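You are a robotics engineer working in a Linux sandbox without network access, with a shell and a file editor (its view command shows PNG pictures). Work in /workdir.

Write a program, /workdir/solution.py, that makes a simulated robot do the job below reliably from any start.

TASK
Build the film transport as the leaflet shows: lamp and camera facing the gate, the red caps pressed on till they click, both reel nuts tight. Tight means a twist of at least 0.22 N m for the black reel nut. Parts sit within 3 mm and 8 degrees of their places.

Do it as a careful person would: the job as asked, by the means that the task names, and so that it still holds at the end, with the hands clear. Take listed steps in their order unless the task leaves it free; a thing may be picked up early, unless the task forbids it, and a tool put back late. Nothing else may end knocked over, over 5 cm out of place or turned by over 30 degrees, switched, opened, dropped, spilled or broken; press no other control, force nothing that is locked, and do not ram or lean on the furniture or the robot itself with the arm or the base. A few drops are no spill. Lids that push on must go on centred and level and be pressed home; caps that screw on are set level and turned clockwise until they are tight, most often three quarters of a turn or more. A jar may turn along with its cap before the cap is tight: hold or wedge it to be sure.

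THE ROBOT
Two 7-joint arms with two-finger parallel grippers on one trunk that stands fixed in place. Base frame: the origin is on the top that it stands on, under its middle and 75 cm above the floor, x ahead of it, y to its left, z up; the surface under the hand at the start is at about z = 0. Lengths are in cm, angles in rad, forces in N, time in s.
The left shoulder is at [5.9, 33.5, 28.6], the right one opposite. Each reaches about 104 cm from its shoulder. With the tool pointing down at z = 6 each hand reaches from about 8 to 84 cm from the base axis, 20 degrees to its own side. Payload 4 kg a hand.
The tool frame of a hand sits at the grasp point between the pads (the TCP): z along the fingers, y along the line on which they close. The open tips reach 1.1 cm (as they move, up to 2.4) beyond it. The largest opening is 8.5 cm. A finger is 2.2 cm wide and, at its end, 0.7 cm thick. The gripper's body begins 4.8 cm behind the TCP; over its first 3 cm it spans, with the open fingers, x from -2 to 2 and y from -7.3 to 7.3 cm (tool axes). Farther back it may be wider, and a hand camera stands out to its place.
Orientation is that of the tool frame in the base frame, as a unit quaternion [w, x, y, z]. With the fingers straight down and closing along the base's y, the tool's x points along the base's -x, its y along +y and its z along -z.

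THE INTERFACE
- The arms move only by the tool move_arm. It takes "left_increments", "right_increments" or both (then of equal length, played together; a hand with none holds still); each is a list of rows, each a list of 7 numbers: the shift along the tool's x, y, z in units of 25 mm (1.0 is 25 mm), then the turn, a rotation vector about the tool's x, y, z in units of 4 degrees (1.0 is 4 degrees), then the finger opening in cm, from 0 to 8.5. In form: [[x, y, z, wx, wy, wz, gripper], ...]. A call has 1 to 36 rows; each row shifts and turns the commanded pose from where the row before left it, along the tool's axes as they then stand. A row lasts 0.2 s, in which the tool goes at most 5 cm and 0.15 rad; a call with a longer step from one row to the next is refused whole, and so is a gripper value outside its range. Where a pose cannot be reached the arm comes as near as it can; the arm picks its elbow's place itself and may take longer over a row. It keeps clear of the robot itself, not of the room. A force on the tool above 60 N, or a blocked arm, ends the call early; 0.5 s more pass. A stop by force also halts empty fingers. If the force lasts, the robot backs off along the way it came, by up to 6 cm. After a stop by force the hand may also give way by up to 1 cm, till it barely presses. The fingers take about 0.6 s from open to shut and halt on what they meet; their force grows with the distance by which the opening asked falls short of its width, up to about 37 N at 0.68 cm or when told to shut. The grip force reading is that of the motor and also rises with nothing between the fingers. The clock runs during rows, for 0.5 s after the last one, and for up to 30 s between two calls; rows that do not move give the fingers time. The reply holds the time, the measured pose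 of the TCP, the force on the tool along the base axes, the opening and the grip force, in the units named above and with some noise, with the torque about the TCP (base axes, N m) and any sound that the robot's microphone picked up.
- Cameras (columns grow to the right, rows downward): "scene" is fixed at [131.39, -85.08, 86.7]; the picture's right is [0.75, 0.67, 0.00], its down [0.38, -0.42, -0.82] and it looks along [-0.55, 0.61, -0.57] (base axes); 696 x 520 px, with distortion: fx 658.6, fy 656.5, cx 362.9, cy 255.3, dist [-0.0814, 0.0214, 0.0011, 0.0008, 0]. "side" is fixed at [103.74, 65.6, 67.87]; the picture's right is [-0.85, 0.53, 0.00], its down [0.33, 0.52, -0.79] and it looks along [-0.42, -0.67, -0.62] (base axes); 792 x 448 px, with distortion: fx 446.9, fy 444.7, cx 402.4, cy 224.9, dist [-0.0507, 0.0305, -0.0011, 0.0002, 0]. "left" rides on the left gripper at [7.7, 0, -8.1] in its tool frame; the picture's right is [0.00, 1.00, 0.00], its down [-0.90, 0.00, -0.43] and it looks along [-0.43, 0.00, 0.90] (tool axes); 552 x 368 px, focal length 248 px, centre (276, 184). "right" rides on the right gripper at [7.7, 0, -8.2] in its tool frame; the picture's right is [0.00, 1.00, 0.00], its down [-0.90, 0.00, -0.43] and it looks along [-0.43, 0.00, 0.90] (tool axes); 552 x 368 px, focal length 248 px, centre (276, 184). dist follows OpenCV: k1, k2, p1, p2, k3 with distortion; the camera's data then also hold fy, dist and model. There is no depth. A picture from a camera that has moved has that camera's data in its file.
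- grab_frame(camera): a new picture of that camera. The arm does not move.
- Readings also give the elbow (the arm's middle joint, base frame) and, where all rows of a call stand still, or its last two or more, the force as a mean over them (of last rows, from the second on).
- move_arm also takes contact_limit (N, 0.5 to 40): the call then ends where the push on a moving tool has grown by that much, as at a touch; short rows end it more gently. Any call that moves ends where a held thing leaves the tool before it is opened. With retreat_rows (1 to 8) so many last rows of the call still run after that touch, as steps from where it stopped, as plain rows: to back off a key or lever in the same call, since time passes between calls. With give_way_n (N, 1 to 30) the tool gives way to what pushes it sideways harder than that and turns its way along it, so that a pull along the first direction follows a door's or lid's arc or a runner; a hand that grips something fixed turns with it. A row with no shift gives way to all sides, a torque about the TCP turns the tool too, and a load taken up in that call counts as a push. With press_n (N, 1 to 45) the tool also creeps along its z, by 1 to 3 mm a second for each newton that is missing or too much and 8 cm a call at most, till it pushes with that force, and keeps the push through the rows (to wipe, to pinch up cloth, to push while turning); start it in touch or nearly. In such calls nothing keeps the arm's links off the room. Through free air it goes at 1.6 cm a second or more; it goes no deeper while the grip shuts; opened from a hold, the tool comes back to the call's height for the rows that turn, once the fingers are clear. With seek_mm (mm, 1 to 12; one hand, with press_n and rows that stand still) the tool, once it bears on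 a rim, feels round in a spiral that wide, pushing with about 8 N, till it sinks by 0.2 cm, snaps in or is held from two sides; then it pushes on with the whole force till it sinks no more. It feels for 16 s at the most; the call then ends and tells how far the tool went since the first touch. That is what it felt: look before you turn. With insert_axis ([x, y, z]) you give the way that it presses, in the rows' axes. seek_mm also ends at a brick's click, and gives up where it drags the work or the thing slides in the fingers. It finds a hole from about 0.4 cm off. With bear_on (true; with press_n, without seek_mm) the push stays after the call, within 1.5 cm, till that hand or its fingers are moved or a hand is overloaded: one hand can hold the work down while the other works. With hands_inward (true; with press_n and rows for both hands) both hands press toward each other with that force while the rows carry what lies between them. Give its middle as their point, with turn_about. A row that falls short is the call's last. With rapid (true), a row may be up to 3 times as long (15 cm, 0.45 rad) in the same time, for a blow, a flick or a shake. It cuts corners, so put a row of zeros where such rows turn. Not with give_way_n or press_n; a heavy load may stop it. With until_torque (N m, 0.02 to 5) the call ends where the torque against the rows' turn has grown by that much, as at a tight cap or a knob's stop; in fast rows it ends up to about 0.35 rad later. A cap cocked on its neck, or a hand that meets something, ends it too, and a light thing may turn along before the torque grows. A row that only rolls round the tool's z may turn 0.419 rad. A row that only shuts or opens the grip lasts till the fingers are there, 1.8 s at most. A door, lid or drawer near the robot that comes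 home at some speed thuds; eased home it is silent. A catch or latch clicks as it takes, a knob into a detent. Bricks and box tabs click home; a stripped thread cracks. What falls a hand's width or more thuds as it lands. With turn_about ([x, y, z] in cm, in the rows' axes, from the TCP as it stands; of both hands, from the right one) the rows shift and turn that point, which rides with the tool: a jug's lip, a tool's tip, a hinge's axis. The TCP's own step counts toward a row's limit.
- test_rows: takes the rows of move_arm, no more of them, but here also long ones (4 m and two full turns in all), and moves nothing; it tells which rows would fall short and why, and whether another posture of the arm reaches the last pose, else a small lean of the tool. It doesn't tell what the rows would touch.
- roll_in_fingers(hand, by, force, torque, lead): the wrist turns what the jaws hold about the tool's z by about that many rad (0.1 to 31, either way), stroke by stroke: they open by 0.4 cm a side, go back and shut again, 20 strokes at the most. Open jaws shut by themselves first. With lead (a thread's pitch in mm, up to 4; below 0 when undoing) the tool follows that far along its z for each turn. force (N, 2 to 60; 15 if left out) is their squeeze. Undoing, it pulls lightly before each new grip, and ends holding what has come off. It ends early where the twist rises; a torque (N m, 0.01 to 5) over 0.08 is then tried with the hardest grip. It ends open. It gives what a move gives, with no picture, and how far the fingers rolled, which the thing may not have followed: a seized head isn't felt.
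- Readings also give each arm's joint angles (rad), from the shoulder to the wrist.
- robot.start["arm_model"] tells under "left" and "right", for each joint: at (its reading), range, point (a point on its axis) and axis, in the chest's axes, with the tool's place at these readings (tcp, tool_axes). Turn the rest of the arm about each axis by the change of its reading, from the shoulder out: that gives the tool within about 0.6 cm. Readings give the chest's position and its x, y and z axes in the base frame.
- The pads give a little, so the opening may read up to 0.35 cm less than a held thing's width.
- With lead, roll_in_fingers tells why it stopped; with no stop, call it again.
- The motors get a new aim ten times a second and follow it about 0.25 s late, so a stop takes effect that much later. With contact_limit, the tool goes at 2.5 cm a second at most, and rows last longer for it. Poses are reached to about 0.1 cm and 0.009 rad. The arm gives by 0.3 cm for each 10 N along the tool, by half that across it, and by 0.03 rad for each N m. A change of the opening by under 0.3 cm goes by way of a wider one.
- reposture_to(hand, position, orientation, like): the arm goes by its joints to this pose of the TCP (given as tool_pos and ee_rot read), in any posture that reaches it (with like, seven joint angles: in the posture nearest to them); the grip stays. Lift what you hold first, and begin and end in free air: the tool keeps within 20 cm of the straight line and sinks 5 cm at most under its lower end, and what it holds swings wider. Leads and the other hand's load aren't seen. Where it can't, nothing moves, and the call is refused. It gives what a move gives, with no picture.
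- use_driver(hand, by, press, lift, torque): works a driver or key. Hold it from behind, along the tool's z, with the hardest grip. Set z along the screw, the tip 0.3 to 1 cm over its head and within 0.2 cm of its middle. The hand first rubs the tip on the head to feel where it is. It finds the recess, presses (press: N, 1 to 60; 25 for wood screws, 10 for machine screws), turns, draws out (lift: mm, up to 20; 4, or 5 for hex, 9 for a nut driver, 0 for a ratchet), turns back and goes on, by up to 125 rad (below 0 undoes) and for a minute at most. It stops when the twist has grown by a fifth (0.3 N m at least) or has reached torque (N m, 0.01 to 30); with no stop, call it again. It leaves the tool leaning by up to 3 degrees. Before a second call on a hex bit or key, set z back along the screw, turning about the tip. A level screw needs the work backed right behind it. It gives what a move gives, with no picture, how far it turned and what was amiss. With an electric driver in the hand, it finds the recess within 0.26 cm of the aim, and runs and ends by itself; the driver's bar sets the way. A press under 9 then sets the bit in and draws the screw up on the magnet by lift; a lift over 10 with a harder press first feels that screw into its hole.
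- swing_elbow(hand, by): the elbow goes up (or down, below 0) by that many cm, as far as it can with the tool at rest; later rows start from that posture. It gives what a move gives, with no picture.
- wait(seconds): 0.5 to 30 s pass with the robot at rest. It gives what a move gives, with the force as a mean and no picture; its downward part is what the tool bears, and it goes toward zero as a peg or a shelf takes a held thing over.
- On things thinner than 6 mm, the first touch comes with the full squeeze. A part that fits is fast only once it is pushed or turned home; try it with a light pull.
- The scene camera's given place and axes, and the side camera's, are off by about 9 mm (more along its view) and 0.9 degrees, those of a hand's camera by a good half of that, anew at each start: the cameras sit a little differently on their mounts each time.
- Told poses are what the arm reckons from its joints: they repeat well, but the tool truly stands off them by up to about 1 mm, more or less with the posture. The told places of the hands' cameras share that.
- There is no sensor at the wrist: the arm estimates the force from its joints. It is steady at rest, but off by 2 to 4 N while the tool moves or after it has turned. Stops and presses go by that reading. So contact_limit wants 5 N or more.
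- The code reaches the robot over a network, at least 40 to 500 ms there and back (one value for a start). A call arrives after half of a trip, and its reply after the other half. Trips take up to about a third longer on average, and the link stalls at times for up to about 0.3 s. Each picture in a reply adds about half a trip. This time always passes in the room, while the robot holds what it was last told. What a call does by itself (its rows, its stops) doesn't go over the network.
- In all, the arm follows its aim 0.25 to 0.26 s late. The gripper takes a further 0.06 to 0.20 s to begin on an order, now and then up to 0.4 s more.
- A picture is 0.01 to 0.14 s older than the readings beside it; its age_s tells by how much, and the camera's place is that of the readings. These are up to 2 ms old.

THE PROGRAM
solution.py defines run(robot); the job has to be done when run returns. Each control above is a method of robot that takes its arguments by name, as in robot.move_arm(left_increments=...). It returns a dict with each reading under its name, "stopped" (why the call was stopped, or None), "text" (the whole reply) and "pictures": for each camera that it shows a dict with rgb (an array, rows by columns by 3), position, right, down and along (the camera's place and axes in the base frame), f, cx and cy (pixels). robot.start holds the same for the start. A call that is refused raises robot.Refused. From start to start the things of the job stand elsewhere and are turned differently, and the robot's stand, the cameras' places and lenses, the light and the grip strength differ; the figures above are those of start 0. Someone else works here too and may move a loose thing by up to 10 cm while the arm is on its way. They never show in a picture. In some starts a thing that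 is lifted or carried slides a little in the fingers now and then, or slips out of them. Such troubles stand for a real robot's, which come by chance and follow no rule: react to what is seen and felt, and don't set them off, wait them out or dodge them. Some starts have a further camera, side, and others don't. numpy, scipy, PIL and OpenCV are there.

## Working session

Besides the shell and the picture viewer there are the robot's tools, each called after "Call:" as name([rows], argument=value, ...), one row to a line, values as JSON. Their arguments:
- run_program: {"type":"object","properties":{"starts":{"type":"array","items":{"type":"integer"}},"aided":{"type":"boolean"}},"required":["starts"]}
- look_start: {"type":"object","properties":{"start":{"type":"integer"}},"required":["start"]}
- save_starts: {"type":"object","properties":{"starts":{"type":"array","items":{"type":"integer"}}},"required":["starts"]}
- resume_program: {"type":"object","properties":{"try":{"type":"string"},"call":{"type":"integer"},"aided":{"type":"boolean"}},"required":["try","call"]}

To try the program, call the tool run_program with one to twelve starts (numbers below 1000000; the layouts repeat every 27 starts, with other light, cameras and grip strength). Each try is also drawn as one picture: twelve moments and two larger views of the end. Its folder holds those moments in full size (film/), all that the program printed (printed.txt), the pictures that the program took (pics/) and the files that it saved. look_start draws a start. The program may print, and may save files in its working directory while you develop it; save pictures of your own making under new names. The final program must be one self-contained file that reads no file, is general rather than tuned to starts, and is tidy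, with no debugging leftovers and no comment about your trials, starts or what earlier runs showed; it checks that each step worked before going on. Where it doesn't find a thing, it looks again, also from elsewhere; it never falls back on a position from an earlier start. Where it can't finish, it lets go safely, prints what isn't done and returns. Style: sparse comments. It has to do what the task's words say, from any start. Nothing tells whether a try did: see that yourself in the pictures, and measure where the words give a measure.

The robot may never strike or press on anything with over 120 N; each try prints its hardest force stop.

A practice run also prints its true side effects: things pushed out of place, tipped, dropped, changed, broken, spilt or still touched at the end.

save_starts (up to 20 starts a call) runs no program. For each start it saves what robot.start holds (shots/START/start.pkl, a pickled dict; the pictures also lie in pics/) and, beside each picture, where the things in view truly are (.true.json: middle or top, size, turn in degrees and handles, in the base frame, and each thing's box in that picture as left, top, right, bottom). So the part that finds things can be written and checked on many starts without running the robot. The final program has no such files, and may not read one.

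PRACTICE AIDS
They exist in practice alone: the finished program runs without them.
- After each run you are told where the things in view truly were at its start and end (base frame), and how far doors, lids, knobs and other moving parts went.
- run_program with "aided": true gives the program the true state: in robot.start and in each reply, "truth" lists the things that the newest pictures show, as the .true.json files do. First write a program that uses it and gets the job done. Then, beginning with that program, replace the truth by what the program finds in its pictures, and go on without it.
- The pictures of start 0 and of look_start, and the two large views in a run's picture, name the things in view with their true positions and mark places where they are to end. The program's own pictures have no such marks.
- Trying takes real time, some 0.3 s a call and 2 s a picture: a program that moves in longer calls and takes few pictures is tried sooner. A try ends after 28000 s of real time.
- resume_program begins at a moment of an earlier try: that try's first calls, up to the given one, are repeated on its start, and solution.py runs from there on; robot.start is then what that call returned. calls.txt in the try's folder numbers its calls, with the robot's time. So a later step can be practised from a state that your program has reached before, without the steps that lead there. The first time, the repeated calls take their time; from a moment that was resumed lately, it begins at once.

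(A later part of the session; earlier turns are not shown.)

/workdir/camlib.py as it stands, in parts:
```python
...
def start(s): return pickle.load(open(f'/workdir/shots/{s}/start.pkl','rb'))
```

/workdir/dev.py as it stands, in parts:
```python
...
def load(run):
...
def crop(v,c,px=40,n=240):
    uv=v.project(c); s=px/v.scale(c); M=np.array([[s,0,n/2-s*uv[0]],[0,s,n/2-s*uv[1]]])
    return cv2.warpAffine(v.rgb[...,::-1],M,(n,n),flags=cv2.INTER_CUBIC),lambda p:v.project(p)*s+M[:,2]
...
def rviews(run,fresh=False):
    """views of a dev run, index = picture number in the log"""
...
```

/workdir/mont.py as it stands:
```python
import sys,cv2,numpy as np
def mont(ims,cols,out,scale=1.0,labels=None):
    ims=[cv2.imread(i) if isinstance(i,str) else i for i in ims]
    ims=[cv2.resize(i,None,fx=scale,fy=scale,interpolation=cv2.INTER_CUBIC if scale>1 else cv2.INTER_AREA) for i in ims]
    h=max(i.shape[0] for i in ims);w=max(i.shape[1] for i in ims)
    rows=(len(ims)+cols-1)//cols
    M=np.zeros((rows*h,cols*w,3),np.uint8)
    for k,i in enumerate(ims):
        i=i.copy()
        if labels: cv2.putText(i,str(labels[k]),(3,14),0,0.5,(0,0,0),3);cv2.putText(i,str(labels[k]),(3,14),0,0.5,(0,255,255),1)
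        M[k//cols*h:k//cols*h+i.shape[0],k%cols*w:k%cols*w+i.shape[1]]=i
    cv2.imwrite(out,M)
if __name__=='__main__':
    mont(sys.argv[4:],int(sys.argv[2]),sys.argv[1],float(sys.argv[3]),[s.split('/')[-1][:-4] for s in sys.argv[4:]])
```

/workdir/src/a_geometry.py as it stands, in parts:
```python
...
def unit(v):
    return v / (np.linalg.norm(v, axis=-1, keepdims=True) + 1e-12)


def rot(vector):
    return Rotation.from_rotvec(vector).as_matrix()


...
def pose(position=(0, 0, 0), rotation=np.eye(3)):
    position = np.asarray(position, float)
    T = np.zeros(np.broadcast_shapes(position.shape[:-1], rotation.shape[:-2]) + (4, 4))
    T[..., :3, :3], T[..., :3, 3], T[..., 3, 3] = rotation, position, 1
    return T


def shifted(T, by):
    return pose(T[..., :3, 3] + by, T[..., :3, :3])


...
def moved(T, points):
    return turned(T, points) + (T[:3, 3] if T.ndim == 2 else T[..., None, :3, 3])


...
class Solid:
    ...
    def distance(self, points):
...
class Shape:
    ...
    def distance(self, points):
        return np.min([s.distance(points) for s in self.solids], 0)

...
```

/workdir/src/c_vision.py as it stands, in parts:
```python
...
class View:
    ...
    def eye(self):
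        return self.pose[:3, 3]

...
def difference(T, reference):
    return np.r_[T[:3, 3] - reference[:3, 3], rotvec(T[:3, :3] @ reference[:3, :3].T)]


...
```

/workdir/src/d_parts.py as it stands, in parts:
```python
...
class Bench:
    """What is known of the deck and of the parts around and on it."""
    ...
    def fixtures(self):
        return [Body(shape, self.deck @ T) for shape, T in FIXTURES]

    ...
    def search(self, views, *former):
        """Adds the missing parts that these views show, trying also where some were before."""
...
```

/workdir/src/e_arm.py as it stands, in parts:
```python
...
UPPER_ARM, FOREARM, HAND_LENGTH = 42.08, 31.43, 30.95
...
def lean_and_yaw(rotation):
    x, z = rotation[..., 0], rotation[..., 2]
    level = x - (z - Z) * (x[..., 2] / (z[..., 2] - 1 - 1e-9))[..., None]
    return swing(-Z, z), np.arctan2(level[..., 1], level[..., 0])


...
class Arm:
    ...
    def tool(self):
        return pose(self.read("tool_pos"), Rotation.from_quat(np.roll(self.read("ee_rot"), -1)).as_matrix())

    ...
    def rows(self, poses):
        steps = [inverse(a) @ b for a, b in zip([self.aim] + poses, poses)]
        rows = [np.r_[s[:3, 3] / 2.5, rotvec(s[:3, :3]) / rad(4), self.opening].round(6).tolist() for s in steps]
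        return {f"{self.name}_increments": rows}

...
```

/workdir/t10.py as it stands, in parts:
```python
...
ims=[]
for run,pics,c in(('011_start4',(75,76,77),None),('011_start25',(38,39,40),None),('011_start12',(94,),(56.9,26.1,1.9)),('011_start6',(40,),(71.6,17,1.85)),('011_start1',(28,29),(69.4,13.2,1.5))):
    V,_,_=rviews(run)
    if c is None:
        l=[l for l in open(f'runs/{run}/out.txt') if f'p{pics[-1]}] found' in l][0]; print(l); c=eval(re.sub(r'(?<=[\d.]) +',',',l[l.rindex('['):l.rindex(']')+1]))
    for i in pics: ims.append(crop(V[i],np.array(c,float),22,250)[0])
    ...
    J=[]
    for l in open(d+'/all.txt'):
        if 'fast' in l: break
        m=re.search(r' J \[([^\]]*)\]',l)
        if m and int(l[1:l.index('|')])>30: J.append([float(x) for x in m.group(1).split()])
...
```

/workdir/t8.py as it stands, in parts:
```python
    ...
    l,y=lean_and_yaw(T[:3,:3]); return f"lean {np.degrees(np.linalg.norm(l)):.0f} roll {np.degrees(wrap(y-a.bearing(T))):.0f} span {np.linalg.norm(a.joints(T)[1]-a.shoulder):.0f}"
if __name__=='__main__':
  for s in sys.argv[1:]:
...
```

View /workdir/v/a.png

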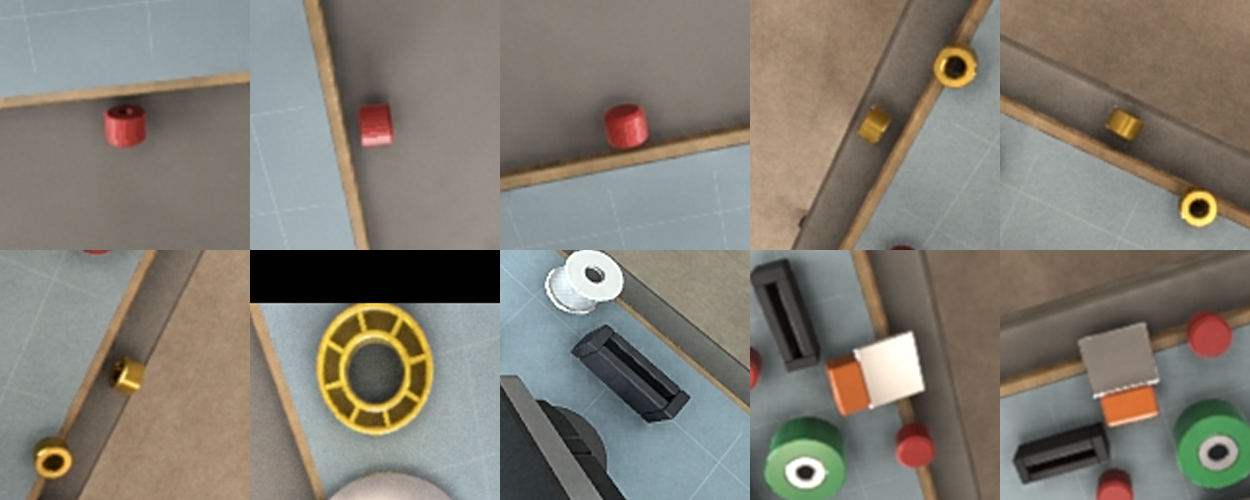

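```bash
cd /workdir && cat > fk.py <<'E'
from dev import *
import re
AM=pickle.load(open('/workdir/shots/0/start.pkl','rb'))['arm_model']
def fk(h,q):
    m=AM[h]; J=m['joints']; T=np.eye(4); P=[]
    for j,a in zip(J,q):
        R=rot(unit(np.array(j['axis'],float))*(a-j['at'])); p=np.array(j['point'],float); P.append(moved(T,p)); T=T@pose(p-R@p,R)
    off=np.array([0,0,28.56]); tool=T@pose(m['tcp'],np.array(m['tool_axes']).T)
    return P[3]+off,shifted(tool,off)
def jl(d):
    for l in open(d+'/all.txt'):
        m=re.search(r' J \[([^\]]*)\]',l)
        if m and int(l[1:l.index('|')])>30: yield l,{'l':'left','r':'right'}[l.split()[2]],np.array([float(x) for x in m.group(1).split()])
if __name__=='__main__':
  for d in sorted(glob.glob(f'runs/{sys.argv[1]}_*')):
    deck=pickle.load(open(d+'/cam_right.pkl','rb'))[3]; lf=Bench(deck).fixtures()[1]; R=[]
    for l,h,q in jl(d):
        e,T=fk(h,q); w=T[:3,3]-HAND_LENGTH*T[:3,2]; s=np.array([5.9,33.5*(1 if h=='left' else -1),28.6])
        R.append((lf.distance(np.r_[np.linspace(s,e,20),np.linspace(e,w,20)]).min().round(1),l.split()[0],h[0],str(q),str(e.round()),str(w.round()),str(T[:3,3].round())))
    R.sort(); print(d[9:],*R[0]); R=[r for r in R if int(r[1][1:].split('|')[0])<800]; print('    ',*R[0])
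E
python3 -c "
from fk import *
print({k:(v if k!='joints' else [(j['range']) for j in v]) for k,v in AM['left'].items()})"; python3 fk.py 011
```

```text
{'at': [-0.11275, 0.37402, -0.75869, 1.63206, 0.26878, 1.24285, 2.44311], 'range': [[-3.05433, 3.05433], [-2.19911, 2.19911], [-3.05433, 3.05433], [0.03491, 2.53073], [-3.05433, 3.05433], [-2.04204, 2.04204], [-3.05433, 3.05433]], 'point': [[6.0, 33.0, -12.83], [5.94, 33.53, 0.0], [13.51, 35.03, 19.59], [20.79, 35.39, 39.33], [35.55, 22.19, 32.79], [43.22, 15.73, 29.38], [43.21, 15.71, 12.63]], 'axis': [[0.0, 0.0, -1.0], [-0.1125, 0.9937, 0.0], [0.3631, 0.0411, 0.9309], [0.5547, 0.7932, -0.2514], [0.725, -0.609, -0.3216], [0.6432, 0.7657, 0.0001], [0.0005, -0.0003, -1.0]], 'slides': [False, False, False, False, False, False, False], 'tcp': [43.22, 15.71, -1.57], 'tool_axes': [[-1.0, 0.0003, -0.0005], [0.0003, 1.0, -0.0003], [0.0005, -0.0003, -1.0]]}Traceback (most recent call last):
  File "/workdir/fk.py", line 18, in <module>
    e,T=fk(h,q); w=T[:3,3]-HAND_LENGTH*T[:3,2]; s=np.array([5.9,33.5*(1 if h=='left' else -1),28.6])
        ~~^^^^^
  File "/workdir/fk.py", line 5, in fk
    m=AM[h]; J=m['joints']; T=np.eye(4); P=[]
               ~^^^^^^^^^^
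KeyError: 'joints'
```

```bash
cd /workdir && sed -i "s/J=m\['joints'\]/J=[dict(axis=a,at=b,point=c) for a,b,c in zip(m['axis'],m['at'],m['point'])]/" fk.py && python3 fk.py 011
```

```text
start0 9.1 [566|13m|p70] r [ 0.8  1.3 -0.   0.  -0.   1.6  0.2] [35. -4. 40.] [55. 18. 48.] [60. 23. 18.]
     9.1 [566|13m|p70] r [ 0.8  1.3 -0.   0.  -0.   1.6  0.2] [35. -4. 40.] [55. 18. 48.] [60. 23. 18.]
start1 11.6 [126|4m|p25] r [ 0.4  1.  -0.2  1.   0.1  1.1  0.1] [ 39. -20.  51.] [62. -3. 39.] [63. -0.  8.]
     11.6 [126|4m|p25] r [ 0.4  1.  -0.2  1.   0.1  1.1  0.1] [ 39. -20.  51.] [62. -3. 39.] [63. -0.  8.]
start12 5.5 [146|4m|p28] r [ 0.7  1.4  1.   1.  -0.1  1.2 -1.8] [38. -7. 35.] [ 67. -11.  23.] [ 68. -36.   5.]
     5.5 [146|4m|p28] r [ 0.7  1.4  1.   1.  -0.1  1.2 -1.8] [38. -7. 35.] [ 67. -11.  23.] [ 68. -36.   5.]
start15 10.2 [452|10m|p54] l [ 0.6  1.2  0.2  0.9  0.   0.8 -0.5] [39. 11. 44.] [63. -0. 28.] [73.  0. -1.]
     10.2 [452|10m|p54] l [ 0.6  1.2  0.2  0.9  0.   0.8 -0.5] [39. 11. 44.] [63. -0. 28.] [73.  0. -1.]
start25 13.3 [249|7m|p39] r [ 0.3  1.  -0.4  0.9  0.4  0.9  1.4] [ 40. -23.  52.] [64. -5. 43.] [75.  1. 15.]
     13.3 [249|7m|p39] r [ 0.3  1.  -0.4  0.9  0.4  0.9  1.4] [ 40. -23.  52.] [64. -5. 43.] [75.  1. 15.]
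start3 13.1 [142|4m|p26] r [ 0.7  0.9  0.2  1.3 -0.2  1.  -0.4] [ 32. -12.  55.] [54. -0. 36.] [53. -0.  6.]
     13.1 [142|4m|p26] r [ 0.7  0.9  0.2  1.3 -0.2  1.  -0.4] [ 32. -12.  55.] [54. -0. 36.] [53. -0.  6.]
start4 11.3 [357|9m|p51] r [ 0.3  1.1 -0.1  0.9  0.1  0.8  0.1] [ 42. -22.  48.] [ 68. -11.  35.] [78. -7.  6.]
     11.3 [357|9m|p51] r [ 0.3  1.1 -0.1  0.9  0.1  0.8  0.1] [ 42. -22.  48.] [ 68. -11.  35.] [78. -7.  6.]
start5 2.8 [1096|27m|p115] r [ 1.   1.5  2.1  1.8 -1.4  2.1 -3.1] [30.  2. 31.] [ 48. -20.  45.] [ 48. -18.  14.]
     7.4 [254|6m|p42] r [0.3 1.2 0.3 1.  0.  1.7 0.5] [ 44. -22.  44.] [ 70. -21.  26.] [ 50. -31.   4.]
start6 6.8 [348|8m|p63] l [ 1.4  1.4  1.6  1.9 -0.9  0.8 -0.6] [14. -8. 35.] [42.  7. 34.] [55. 27. 13.]
     6.8 [348|8m|p63] l [ 1.4  1.4  1.6  1.9 -0.9  0.8 -0.6] [14. -8. 35.] [42.  7. 34.] [55. 27. 13.]
start7 11.5 [214|6m|p32] l [ 1.2  0.8  0.5  1.7  0.5  0.3 -1.3] [18.  5. 58.] [37. -5. 35.] [56. -6. 10.]
     11.5 [214|6m|p32] l [ 1.2  0.8  0.5  1.7  0.5  0.3 -1.3] [18.  5. 58.] [37. -5. 35.] [56. -6. 10.]
```

```bash
cd /workdir && cat > t11.py <<'E'
from fk import *
A=[];rows=[]
for l,h,q in jl('runs/011_start6'):
    if re.search(r'p(35|39|43|51|63)\]',l) and q[2]>.8: print(l.split()[0],q)
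from scipy.linalg import null_space
for d in sorted(glob.glob('runs/01[01]_*')):
    seen=set()
    for l,h,q in jl(d):
        if (h,tuple(q)) in seen: continue
        seen.add((h,tuple(q))); T=fk(h,q)[1]; J=np.array([difference(fk(h,q+1e-4*e)[1],T)/1e-4 for e in np.eye(7)]).T
        n=np.linalg.svd(J)[2][-1]; rows.append((q,n*np.sign(n[2])))
Q=np.array([r[0] for r in rows]);N=np.array([r[1] for r in rows]); ok=Q[:,3]>.5; Q,N=Q[ok],N[ok]
M=np.c_[N*Q,N]; y=-M[:,2]; M2=np.delete(M,2,1); x=np.linalg.lstsq(M2,y,rcond=None)[0]; print(len(Q),x,np.std(y),np.std(M2@x-y))
x=np.linalg.lstsq(N,np.sum(N*Q,1),rcond=None)[0]; r=N@x-np.sum(N*Q,1); print(x,np.std(r),np.percentile(np.abs(r),[50,90,99,100]))
E
python3 t11.py
```

```text
[206|5m|p35] [ 1.2  0.9  0.9  1.8  0.3  0.5 -1.7]
[226|5m|p39] [ 1.2  1.   1.   1.9  0.2  0.5 -1.6]
[246|6m|p43] [ 1.3  1.   1.   1.9  0.1  0.5 -1.5]
[287|7m|p51] [ 1.3  1.1  1.2  1.9 -0.2  0.5 -1.2]
[348|8m|p63] [ 1.4  1.4  1.6  1.9 -0.9  0.8 -0.6]
1646 [ 0.045  0.599 -1.998 -0.644 -0.682  0.028  0.158 -2.981 -0.157 -0.205 -0.103  1.812 -0.029] 0.24458873526943004 0.035811899669241865
[-0.42   1.069  0.476 -0.93   0.193  2.818  0.171] 0.21879897922946162 [0.104 0.325 0.788 1.712]
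```

```bash
cd /workdir && sed -n '24,52p' runs/011_start4/out.txt | grep -v "=====\|deck" | cut -c1-170; echo; sed -n '24,58p' runs/011_start12/out.txt | grep "found\|held" | cut -c1-150; grep -h "\[13[0-4]|" runs/011_start4/all.txt | cut -c1-260 | head -5; python3 - <<'E'
from dev import *
import re
ims=[]
for run,pics in(('011_start4',(28,31,35)),('011_start12',(27,32,37,42))):
  V,_,_=rviews(run)
  for p in pics:
    l=[l for l in open(f'runs/{run}/out.txt') if f'p{p}] found film' in l]
    if not l: continue
    l=l[0]; c=eval(re.sub(r'(?<=[\d.]) +',',',l[l.rindex('['):l.rindex(']')+1]))
    for i in(p-2,p-1,p): ims.append(crop(V[i],np.array(c,float),18,160)[0])
mont(ims,6,'v/a.png')
E
```

```text
[88|3m|p24] found sprocket [ 67.51 -27.15 2.1 ] 0 0.63
[122|4m|p25] pick right film gate [ 69.96 -16.97 3.4 ] cost 0.5 lean [7.5 7.5] err [-0.14 0.03 0. ] 0 0
[129|4m|p25] gripped 4.79 4.8
[132|4m|p25] SETBACK the right arm stopped: stopped in row 5 (right hand): the held thing left the tool; the commanded pose is now the measured one
[145|5m|p28] found film gate [ 72.26 -12. 3.5 ] 90 0.81
[163|5m|p31] found film gate [ 72.26 -12.04 3.5 ] 90 0.73
[163|5m|p31] rearrange film gate [ 55.67 -29.02 3.5 ] [-0.5 0.87 0. ]
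[175|5m|p32] pick right film gate [ 72.25 -12.07 3.5 ] cost 4.6 lean [15. 15.] err [-0.05 0.03 -0. ] 90 90
[181|5m|p32] gripped 2.21 2.2
[185|5m|p32] SETBACK the right arm stopped: stopped in row 8 (right hand): the held thing left the tool; the commanded pose is now the measured one
[198|6m|p35] found film gate [ 69.53 -19.61 3.4 ] 0 0.81
[208|6m|p36] pick right film gate [ 69.47 -19.68 3.4 ] cost 1.9 lean [0. 0.] err [-0.13 0.02 0. ] 0 0
[214|6m|p36] gripped 2.21 2.2
[220|6m|p37] in hand [0.52 0.45 0.44 0.45] [([0.02, 0.02, 0.01, 0.01, 0.01, 0.2 ]), ([-0.02, 0.02, 0.08, 0.01, 0.21, 0.2 ])]
[220|6m|p37] held err [-0.09 -0.12 -0.01] 0 0
[224|6m|p37] lowered 0.0 [ 0.01 -0.05]
[228|6m|p38] fitted? 0.36 0.24
[235|6m|p39] pick left pressure plate [50.46 27.68 2.05] cost 2.0 lean [7.5 7.5] err [ 0.16 -0.02 -0.05] 0 0
[241|6m|p39] gripped 2.41 2.38
[246|6m|p40] in hand [0.27 0.38 0.28 0.17] [([ 0.03, 0. , -0. , -0. , 0.08, -0.01]), ([-0.16, 0. , -0.02, -0. , 5.71, -0.01])]
[246|6m|p40] held err [ 0.2 -0.11 0.07] 0 6
[251|7m|p40] lowered 0.04 [ 0.12 -0.02]

[131|4m|p27] found film gate [ 64.74 -40.79 1.07] 90 0.74
[153|5m|p29] held err [-0.36 0.24 -0.19] 179 8
[176|5m|p32] found film gate [ 53.78 -23.88 3.4 ] 180 0.72
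[197|6m|p34] held err [0.02 0.13 0. ] 90 90
[219|6m|p37] found film gate [ 53.79 -24.04 3.5 ] 90 0.76
[244|7m|p39] held err [0.1 0.06 0.02] 0 0
[265|7m|p42] found film gate [ 48. -27.99 3.4 ] 0 0.8
[286|7m|p44] held err [-0.11 0.04 0.07] 0 0
[132|4m|p25] move_arm r {'right_increments': 5} [ 69.82 -16.95 14.7 ] F [-0.2 0.1 -0.5] w 0.0 J [ 0.3 0.9 0.1 1. -0. 1.1 -0.7] stopped in row 5 (right hand): the held thing left the tool; the commanded pose is now the measured one
[132|4m|p25] SETBACK the right arm stopped: stopped in row 5 (right hand): the held thing left the tool; the commanded pose is now the measured one
[133|4m|p25] move_arm r {'right_increments': 1} [ 69.82 -16.95 14.68] F [ 0.1 0.2 -0.2] w 5.78 J [ 0.3 0.9 0.1 1. -0. 1.1 -0.7] 
[134|4m|p25] move_arm r {'right_increments': 3} [ 69.82 -16.94 14.68] F [ 0.1 0.1 -0.4] w 8.51 J [ 0.3 0.9 0.1 1. -0. 1.1 -0.7] 
[134|4m|p25] ===== film gate
```

View /workdir/v/a.png

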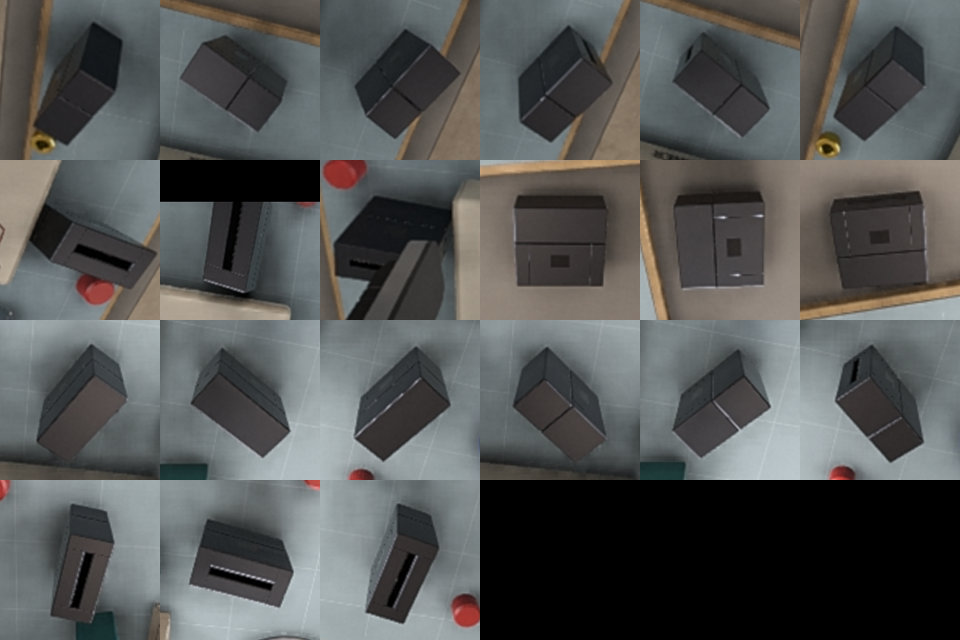

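```bash
cd /workdir && cat > st.py <<'E'
import sys,glob,re,numpy as np
np.set_printoptions(precision=2,suppress=True,linewidth=200)
vec=lambda l:[np.array([float(x) for x in m.replace(',',' ').split()]) for m in re.findall(r'\[([-\d. ,e]+)\]',l)]
for d in sorted(glob.glob(f'runs/{sys.argv[1]}_*')):
    F={'left':[],'right':[]}; out=[]
    for l in open(d+'/out.txt'):
        t=l.split()[0]
        if '] pick' in l: h=l.split()[2]; k=' '.join(l.split('[')[1].split()[3:]); lean=vec(l)[1]
        if 'in hand' in l:
            q,a,b=vec(l)
            if q[1:].max()>q[0]+.08 or q.max()<.3: out.append(f'{t} {h[0]} {k} lean {lean} q {q[0]} {q[1:].max()} tight {a[[0,2]]} loose {b[[0,2,4]]}'); show=3
            else: show=0
        if ('held' in l and 'err' in l or 'lowered' in l or 'felt' in l) and show: out[-1]+=' | '+l.split('] ',1)[1].strip()
        if 'felt' in l or 'pressed' in l: F[h].append(vec(l)[0])
        if 'fitted?' in l:
            s,p=map(float,l.split()[2:4])
            if s<.36 or p>s-.05: out.append(f'{t} {k} fitted {s} {p}')
    print(d[5:],*[f'{h[0]} n{len(f)} {np.mean(f,0)[:2]} sd {np.std(f,0)[:2]} z {np.min(f,0)[2]} {np.max(f,0)[2]}' for h,f in F.items() if f])
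    for o in out: print('   ',o)
E
python3 st.py 011
```

```text
011_start0 l n6 [-0.05  0.01] sd [0.09 0.08] z -0.27 0.76 r n3 [0.05 0.03] sd [0.04 0.05] z -0.01 0.19
    [162|5m|p27] film gate fitted 0.28 0.25
    [260|7m|p39] l camera lean [0.27 0.  ] q 0.42 0.59 tight [-0.06  0.  ] loose [-0.02  0.21 -1.07] | held err [-0.44 0.07 -0.27] 0 1 | lowered 0.68 [ 0.03 -0.02] | felt [-0.22 -0.15 -0.25]
    [868|19m|p99] l yellow core lean [7.5 7.5] q 0.59 0.77 tight [ 0. -0.] loose [0.11 0.17 0.  ] | held err [-0.19 0.27 -0.11] 0 180 | lowered -0.17 [0.05 0.04]
011_start1
011_start12 l n7 [0.19 0.22] sd [0.3  0.16] z -0.23 1.56 r n6 [-0.04 -0.01] sd [0.1  0.06] z -0.09 0.04
    [294|8m|p45] film gate fitted 0.29 0.21
    [363|9m|p51] l camera lean [7.5 7.5] q 0.61 0.81 tight [0.2  0.01] loose [ 0.15  0.25 -0.96] | held err [ 0.11 -0.07 -0.17] 1 1 | lowered -0.16 [0.11 0.06]
011_start15 l n4 [0.08 0.04] sd [0.07 0.04] z -0.36 -0.1 r n5 [-0.02  0.07] sd [0.06 0.03] z -0.45 0.26
011_start25 l n2 [-0.25  0.09] sd [0.04 0.12] z -0.09 -0.03 r n2 [-0.18 -0.02] sd [0.   0.04] z -0.04 0.0
    [145|5m|p27] film gate fitted 0.28 0.21
011_start3
    [147|4m|p27] film gate fitted 0.28 0.19
    [151|4m|p28] film gate fitted 0.34 0.2
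011_start4 l n2 [-0.12  0.01] sd [0.06 0.01] z -0.06 -0.03 r n3 [-0.03  0.01] sd [0.02 0.03] z -0.15 0.02
    [246|6m|p40] l pressure plate lean [7.5 7.5] q 0.27 0.38 tight [ 0.03 -0.  ] loose [-0.16 -0.02  5.71] | held err [ 0.2 -0.11 0.07] 0 6 | lowered 0.04 [ 0.12 -0.02]
    [330|8m|p49] l brass spacer lean [0. 0.] q 0.29 0.72 tight [0.06 0.  ] loose [-0.28 -0.04  3.28] | held err [ 0.15 -0.13 0.03] 0 177 | lowered 3.03 [ 0.01 -0.02] | felt [-0.17 0.01 -0.03]
011_start5 l n3 [-0.02  0.08] sd [0.04 0.05] z -0.03 0.04 r n4 [0.03 0.06] sd [0.05 0.05] z -0.25 0.22
    [137|4m|p27] film gate fitted 0.28 0.22
    [311|7m|p50] l brass spacer lean [0. 0.] q 0.62 0.72 tight [-0.13 -0.01] loose [-0.18  0.01 -1.69] | held err [ 0.15 -0.14 -0.05] 1 178 | lowered 0.01 [-0.05 0.04]
    [597|13m|p80] r red cap lean [0. 0.] q 0.25 0.28 tight [-0.04 -0.  ] loose [-0.06  0.21 -3.71] | held err 4 | lowered -0.09 [-0.01 0.05]
011_start6
011_start7 l n10 [-0.11 -0.11] sd [0.11 0.06] z -0.31 0.02 r n3 [-0.1   0.06] sd [0.11 0.01] z -0.13 -0.01
    [315|8m|p41] r lamp house lean [37.5 37.5] q 0.49 0.6 tight [-0.  0.] loose [-0.26  0.35  2.83] | held err [-0.13 0.41 -0.14] 3 3
    [399|9m|p49] l brass spacer lean [7.5 7.5] q 0.3 0.62 tight [0.04 0.  ] loose [-0.25 -0.04 -2.19] | held err [0.05 0.17 0.04] 1 2 | lowered 2.99 [ 0.04 -0.01] | felt [ 0.06 -0.09 -0.09]
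    [680|15m|p73] l red cap lean [0. 0.] q 0.25 0.35 tight [-0.06 -0.  ] loose [-0.31 -0.01 -1.5 ] | held err 1 | lowered 0.48 [0. 0.01]
```

```bash
cd /workdir && cat > st2.py <<'E'
from dev import *
import re
np.set_printoptions(precision=2)
vec=lambda l:[np.array([float(x) for x in m.replace(',',' ').split()]) for m in re.findall(r'\[([-\d. ,e]+)\]',l)]
for run in sys.argv[2:]:
    V,_,_=rviews(run); out=[]
    for l in open(f'runs/{run}/out.txt'):
        if '] pick' in l: h=l.split()[2]; k=' '.join(l.split('[')[1].split()[3:])
        if 'in hand' in l:
            v=V[int(re.search(r'p(\d+)\]',l).group(1))]; le,y=lean_and_yaw(v.tool[:3,:3]); out.append(f'{h[0]} {k[:9]:9s} yaw {np.degrees(y):.0f} ln {np.degrees(np.linalg.norm(le)):.0f} ih {vec(l)[1][0]}')
        if 'lowered' in l: out[-1]+=' L'+l.split('lowered')[1].strip()
        if 'felt' in l or 'pressed' in l: out[-1]+=f' F{vec(l)[0]}'
    print(run); print('\n'.join(o for o in out if o[0] in sys.argv[1]))
E
python3 st2.py l 011_start12 011_start7; python3 st2.py lr 011_start25; grep -B1 -A1 "felt.* \(1.5[0-9]\|0.76\)\]" runs/011_start{0,12}/all.txt -h | cut -c1-420
```

```text
011_start12
l pressure  yaw -90 ln 0 ih 0.01 L2.37 [0.09 0.02] F[ 0.23  0.26 -0.18]
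l camera    yaw -180 ln 8 ih 0.2 L-0.16 [0.11 0.06]
l brass spa yaw 0 ln 15 ih 0.09 L2.88 [-0. 0.01] F[ 0.05  0.03 -0.18]
l white rol yaw -0 ln 0 ih -0.0 L2.02 [ 0.04 -0.07] F[ 0.1   0.12 -0.07]
l green rol yaw -45 ln 7 ih 0.11 L0.02 [0.04 0.06]
l red cap   yaw -30 ln 7 ih 0.06 L0.56 [ 0.04 -0.07] F[-0.01  0.2  -0.23]
l reel plat yaw -30 ln 0 ih 0.19 L3.43 [-0.1 -0.01] F[-0.07  0.11 -0.02]
l yellow co yaw -45 ln 8 ih 0.17 L1.55 [0.02 0.01] F[0.9  0.56 1.56]
l yellow co yaw -45 ln 7 ih 0.14 L1.56 [-0. -0.01] F[0.11 0.27 0.02]
l reel nut  yaw -30 ln 0 ih -0.0 L-0.04 [0.01 0.07]
011_start7
l pressure  yaw 0 ln 38 ih -0.08 L2.47 [0.07 0.05] F[-0.13 -0.1  -0.12]
l camera    yaw 0 ln 7 ih -0.08 L0.92 [ 0.04 -0.06] F[ 0.02 -0.19  0.02]
l brass spa yaw 0 ln 8 ih 0.04 L2.99 [ 0.04 -0.01] F[ 0.06 -0.09 -0.09]
l white rol yaw 0 ln 0 ih -0.2 L2.06 [-0. -0.04] F[-0.04 -0.13 -0.04]
l green rol yaw -45 ln 15 ih -0.13 L2.55 [ 0.03 -0.1 ] F[-0.18 -0.09 -0.03]
l red cap   yaw -30 ln 0 ih -0.05 L0.1 [ 0. -0.1] F[ 0.01 -0.15 -0.06]
l red cap   yaw -30 ln 0 ih -0.06 L0.48 [0. 0.01] F[-0.29  0.   -0.31]
l red cap   yaw -45 ln 15 ih -0.02 L0.63 [ 0.06 -0.03] F[-0.19 -0.07 -0.13]
l reel plat yaw -30 ln 0 ih -0.13 L-0.04 [-0.07 -0.12]
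l yellow co yaw -45 ln 8 ih -0.11 L1.56 [0.08 0.01] F[-0.24 -0.19 -0.04]
l reel nut  yaw -30 ln 0 ih -0.15 L0.57 [ 0.04 -0.03] F[-0.14 -0.08 -0.26]
011_start25
r film gate yaw -0 ln 0 ih 0.14 L0.98 [0.1 0.02] F[-0.18  0.02 -0.04]
l pressure  yaw 0 ln 8 ih 0.0 L2.56 [0.12 0.08] F[-0.29 -0.03 -0.03]
l camera    yaw 0 ln 7 ih 0.01 L0.88 [ 0.13 -0. ] F[-0.21  0.21 -0.09]
r lamp hous yaw 0 ln 8 ih 0.06 L1.0 [0.17 0.06] F[-0.18 -0.05  0.  ]
[433|10m|p57] move_arm l {'left_increments': 4, 'press_n': 10, 'seek_mm': 4} [62.91 10.06 8.91] F [ 0.3 -0.9 1.4] w 2.44 J [ 0.2 0.7 -0.2 1.7 0.1 0.4 0.2] the left tool went since the first touch: [-0.06, 0.13, -1.2] stopped in row 4 (left hand): it sank and bears again, or is held from two sides; the commanded pose is now the measured one
[433|10m|p57] felt [-0.06 0.1 0.76]
[450|11m|p57] move_arm l {'left_increments': 4, 'press_n': 10, 'seek_mm': 4} [62.97 10.05 8.35] F [-4.4 1.2 9.3] w 2.44 J [ 0.2 0.8 -0.2 1.6 0.1 0.4 0.2] the left tool went since the first touch: [0.08, -0.01, -0.55]
--
[960|22m|p120] move_arm l {'left_increments': 4, 'press_n': 10, 'seek_mm': 4} [ 53.34 -12.16 9.62] F [-3.4 -0.2 7.6] w 4.83 J [ 0.7 0.9 -0.1 1.1 0.1 1. 0. ] the left tool went since the first touch: [0.84, 0.58, -0.01]
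[960|22m|p120] felt [0.9 0.56 1.56]
[961|22m|p120] move_arm l {'left_increments': 2} [ 53.37 -12.04 12.59] F [ 0.2 0. -1.6] w 4.83 J [ 0.7 0.9 -0.1 1.1 0.1 1. -0. ] 
```

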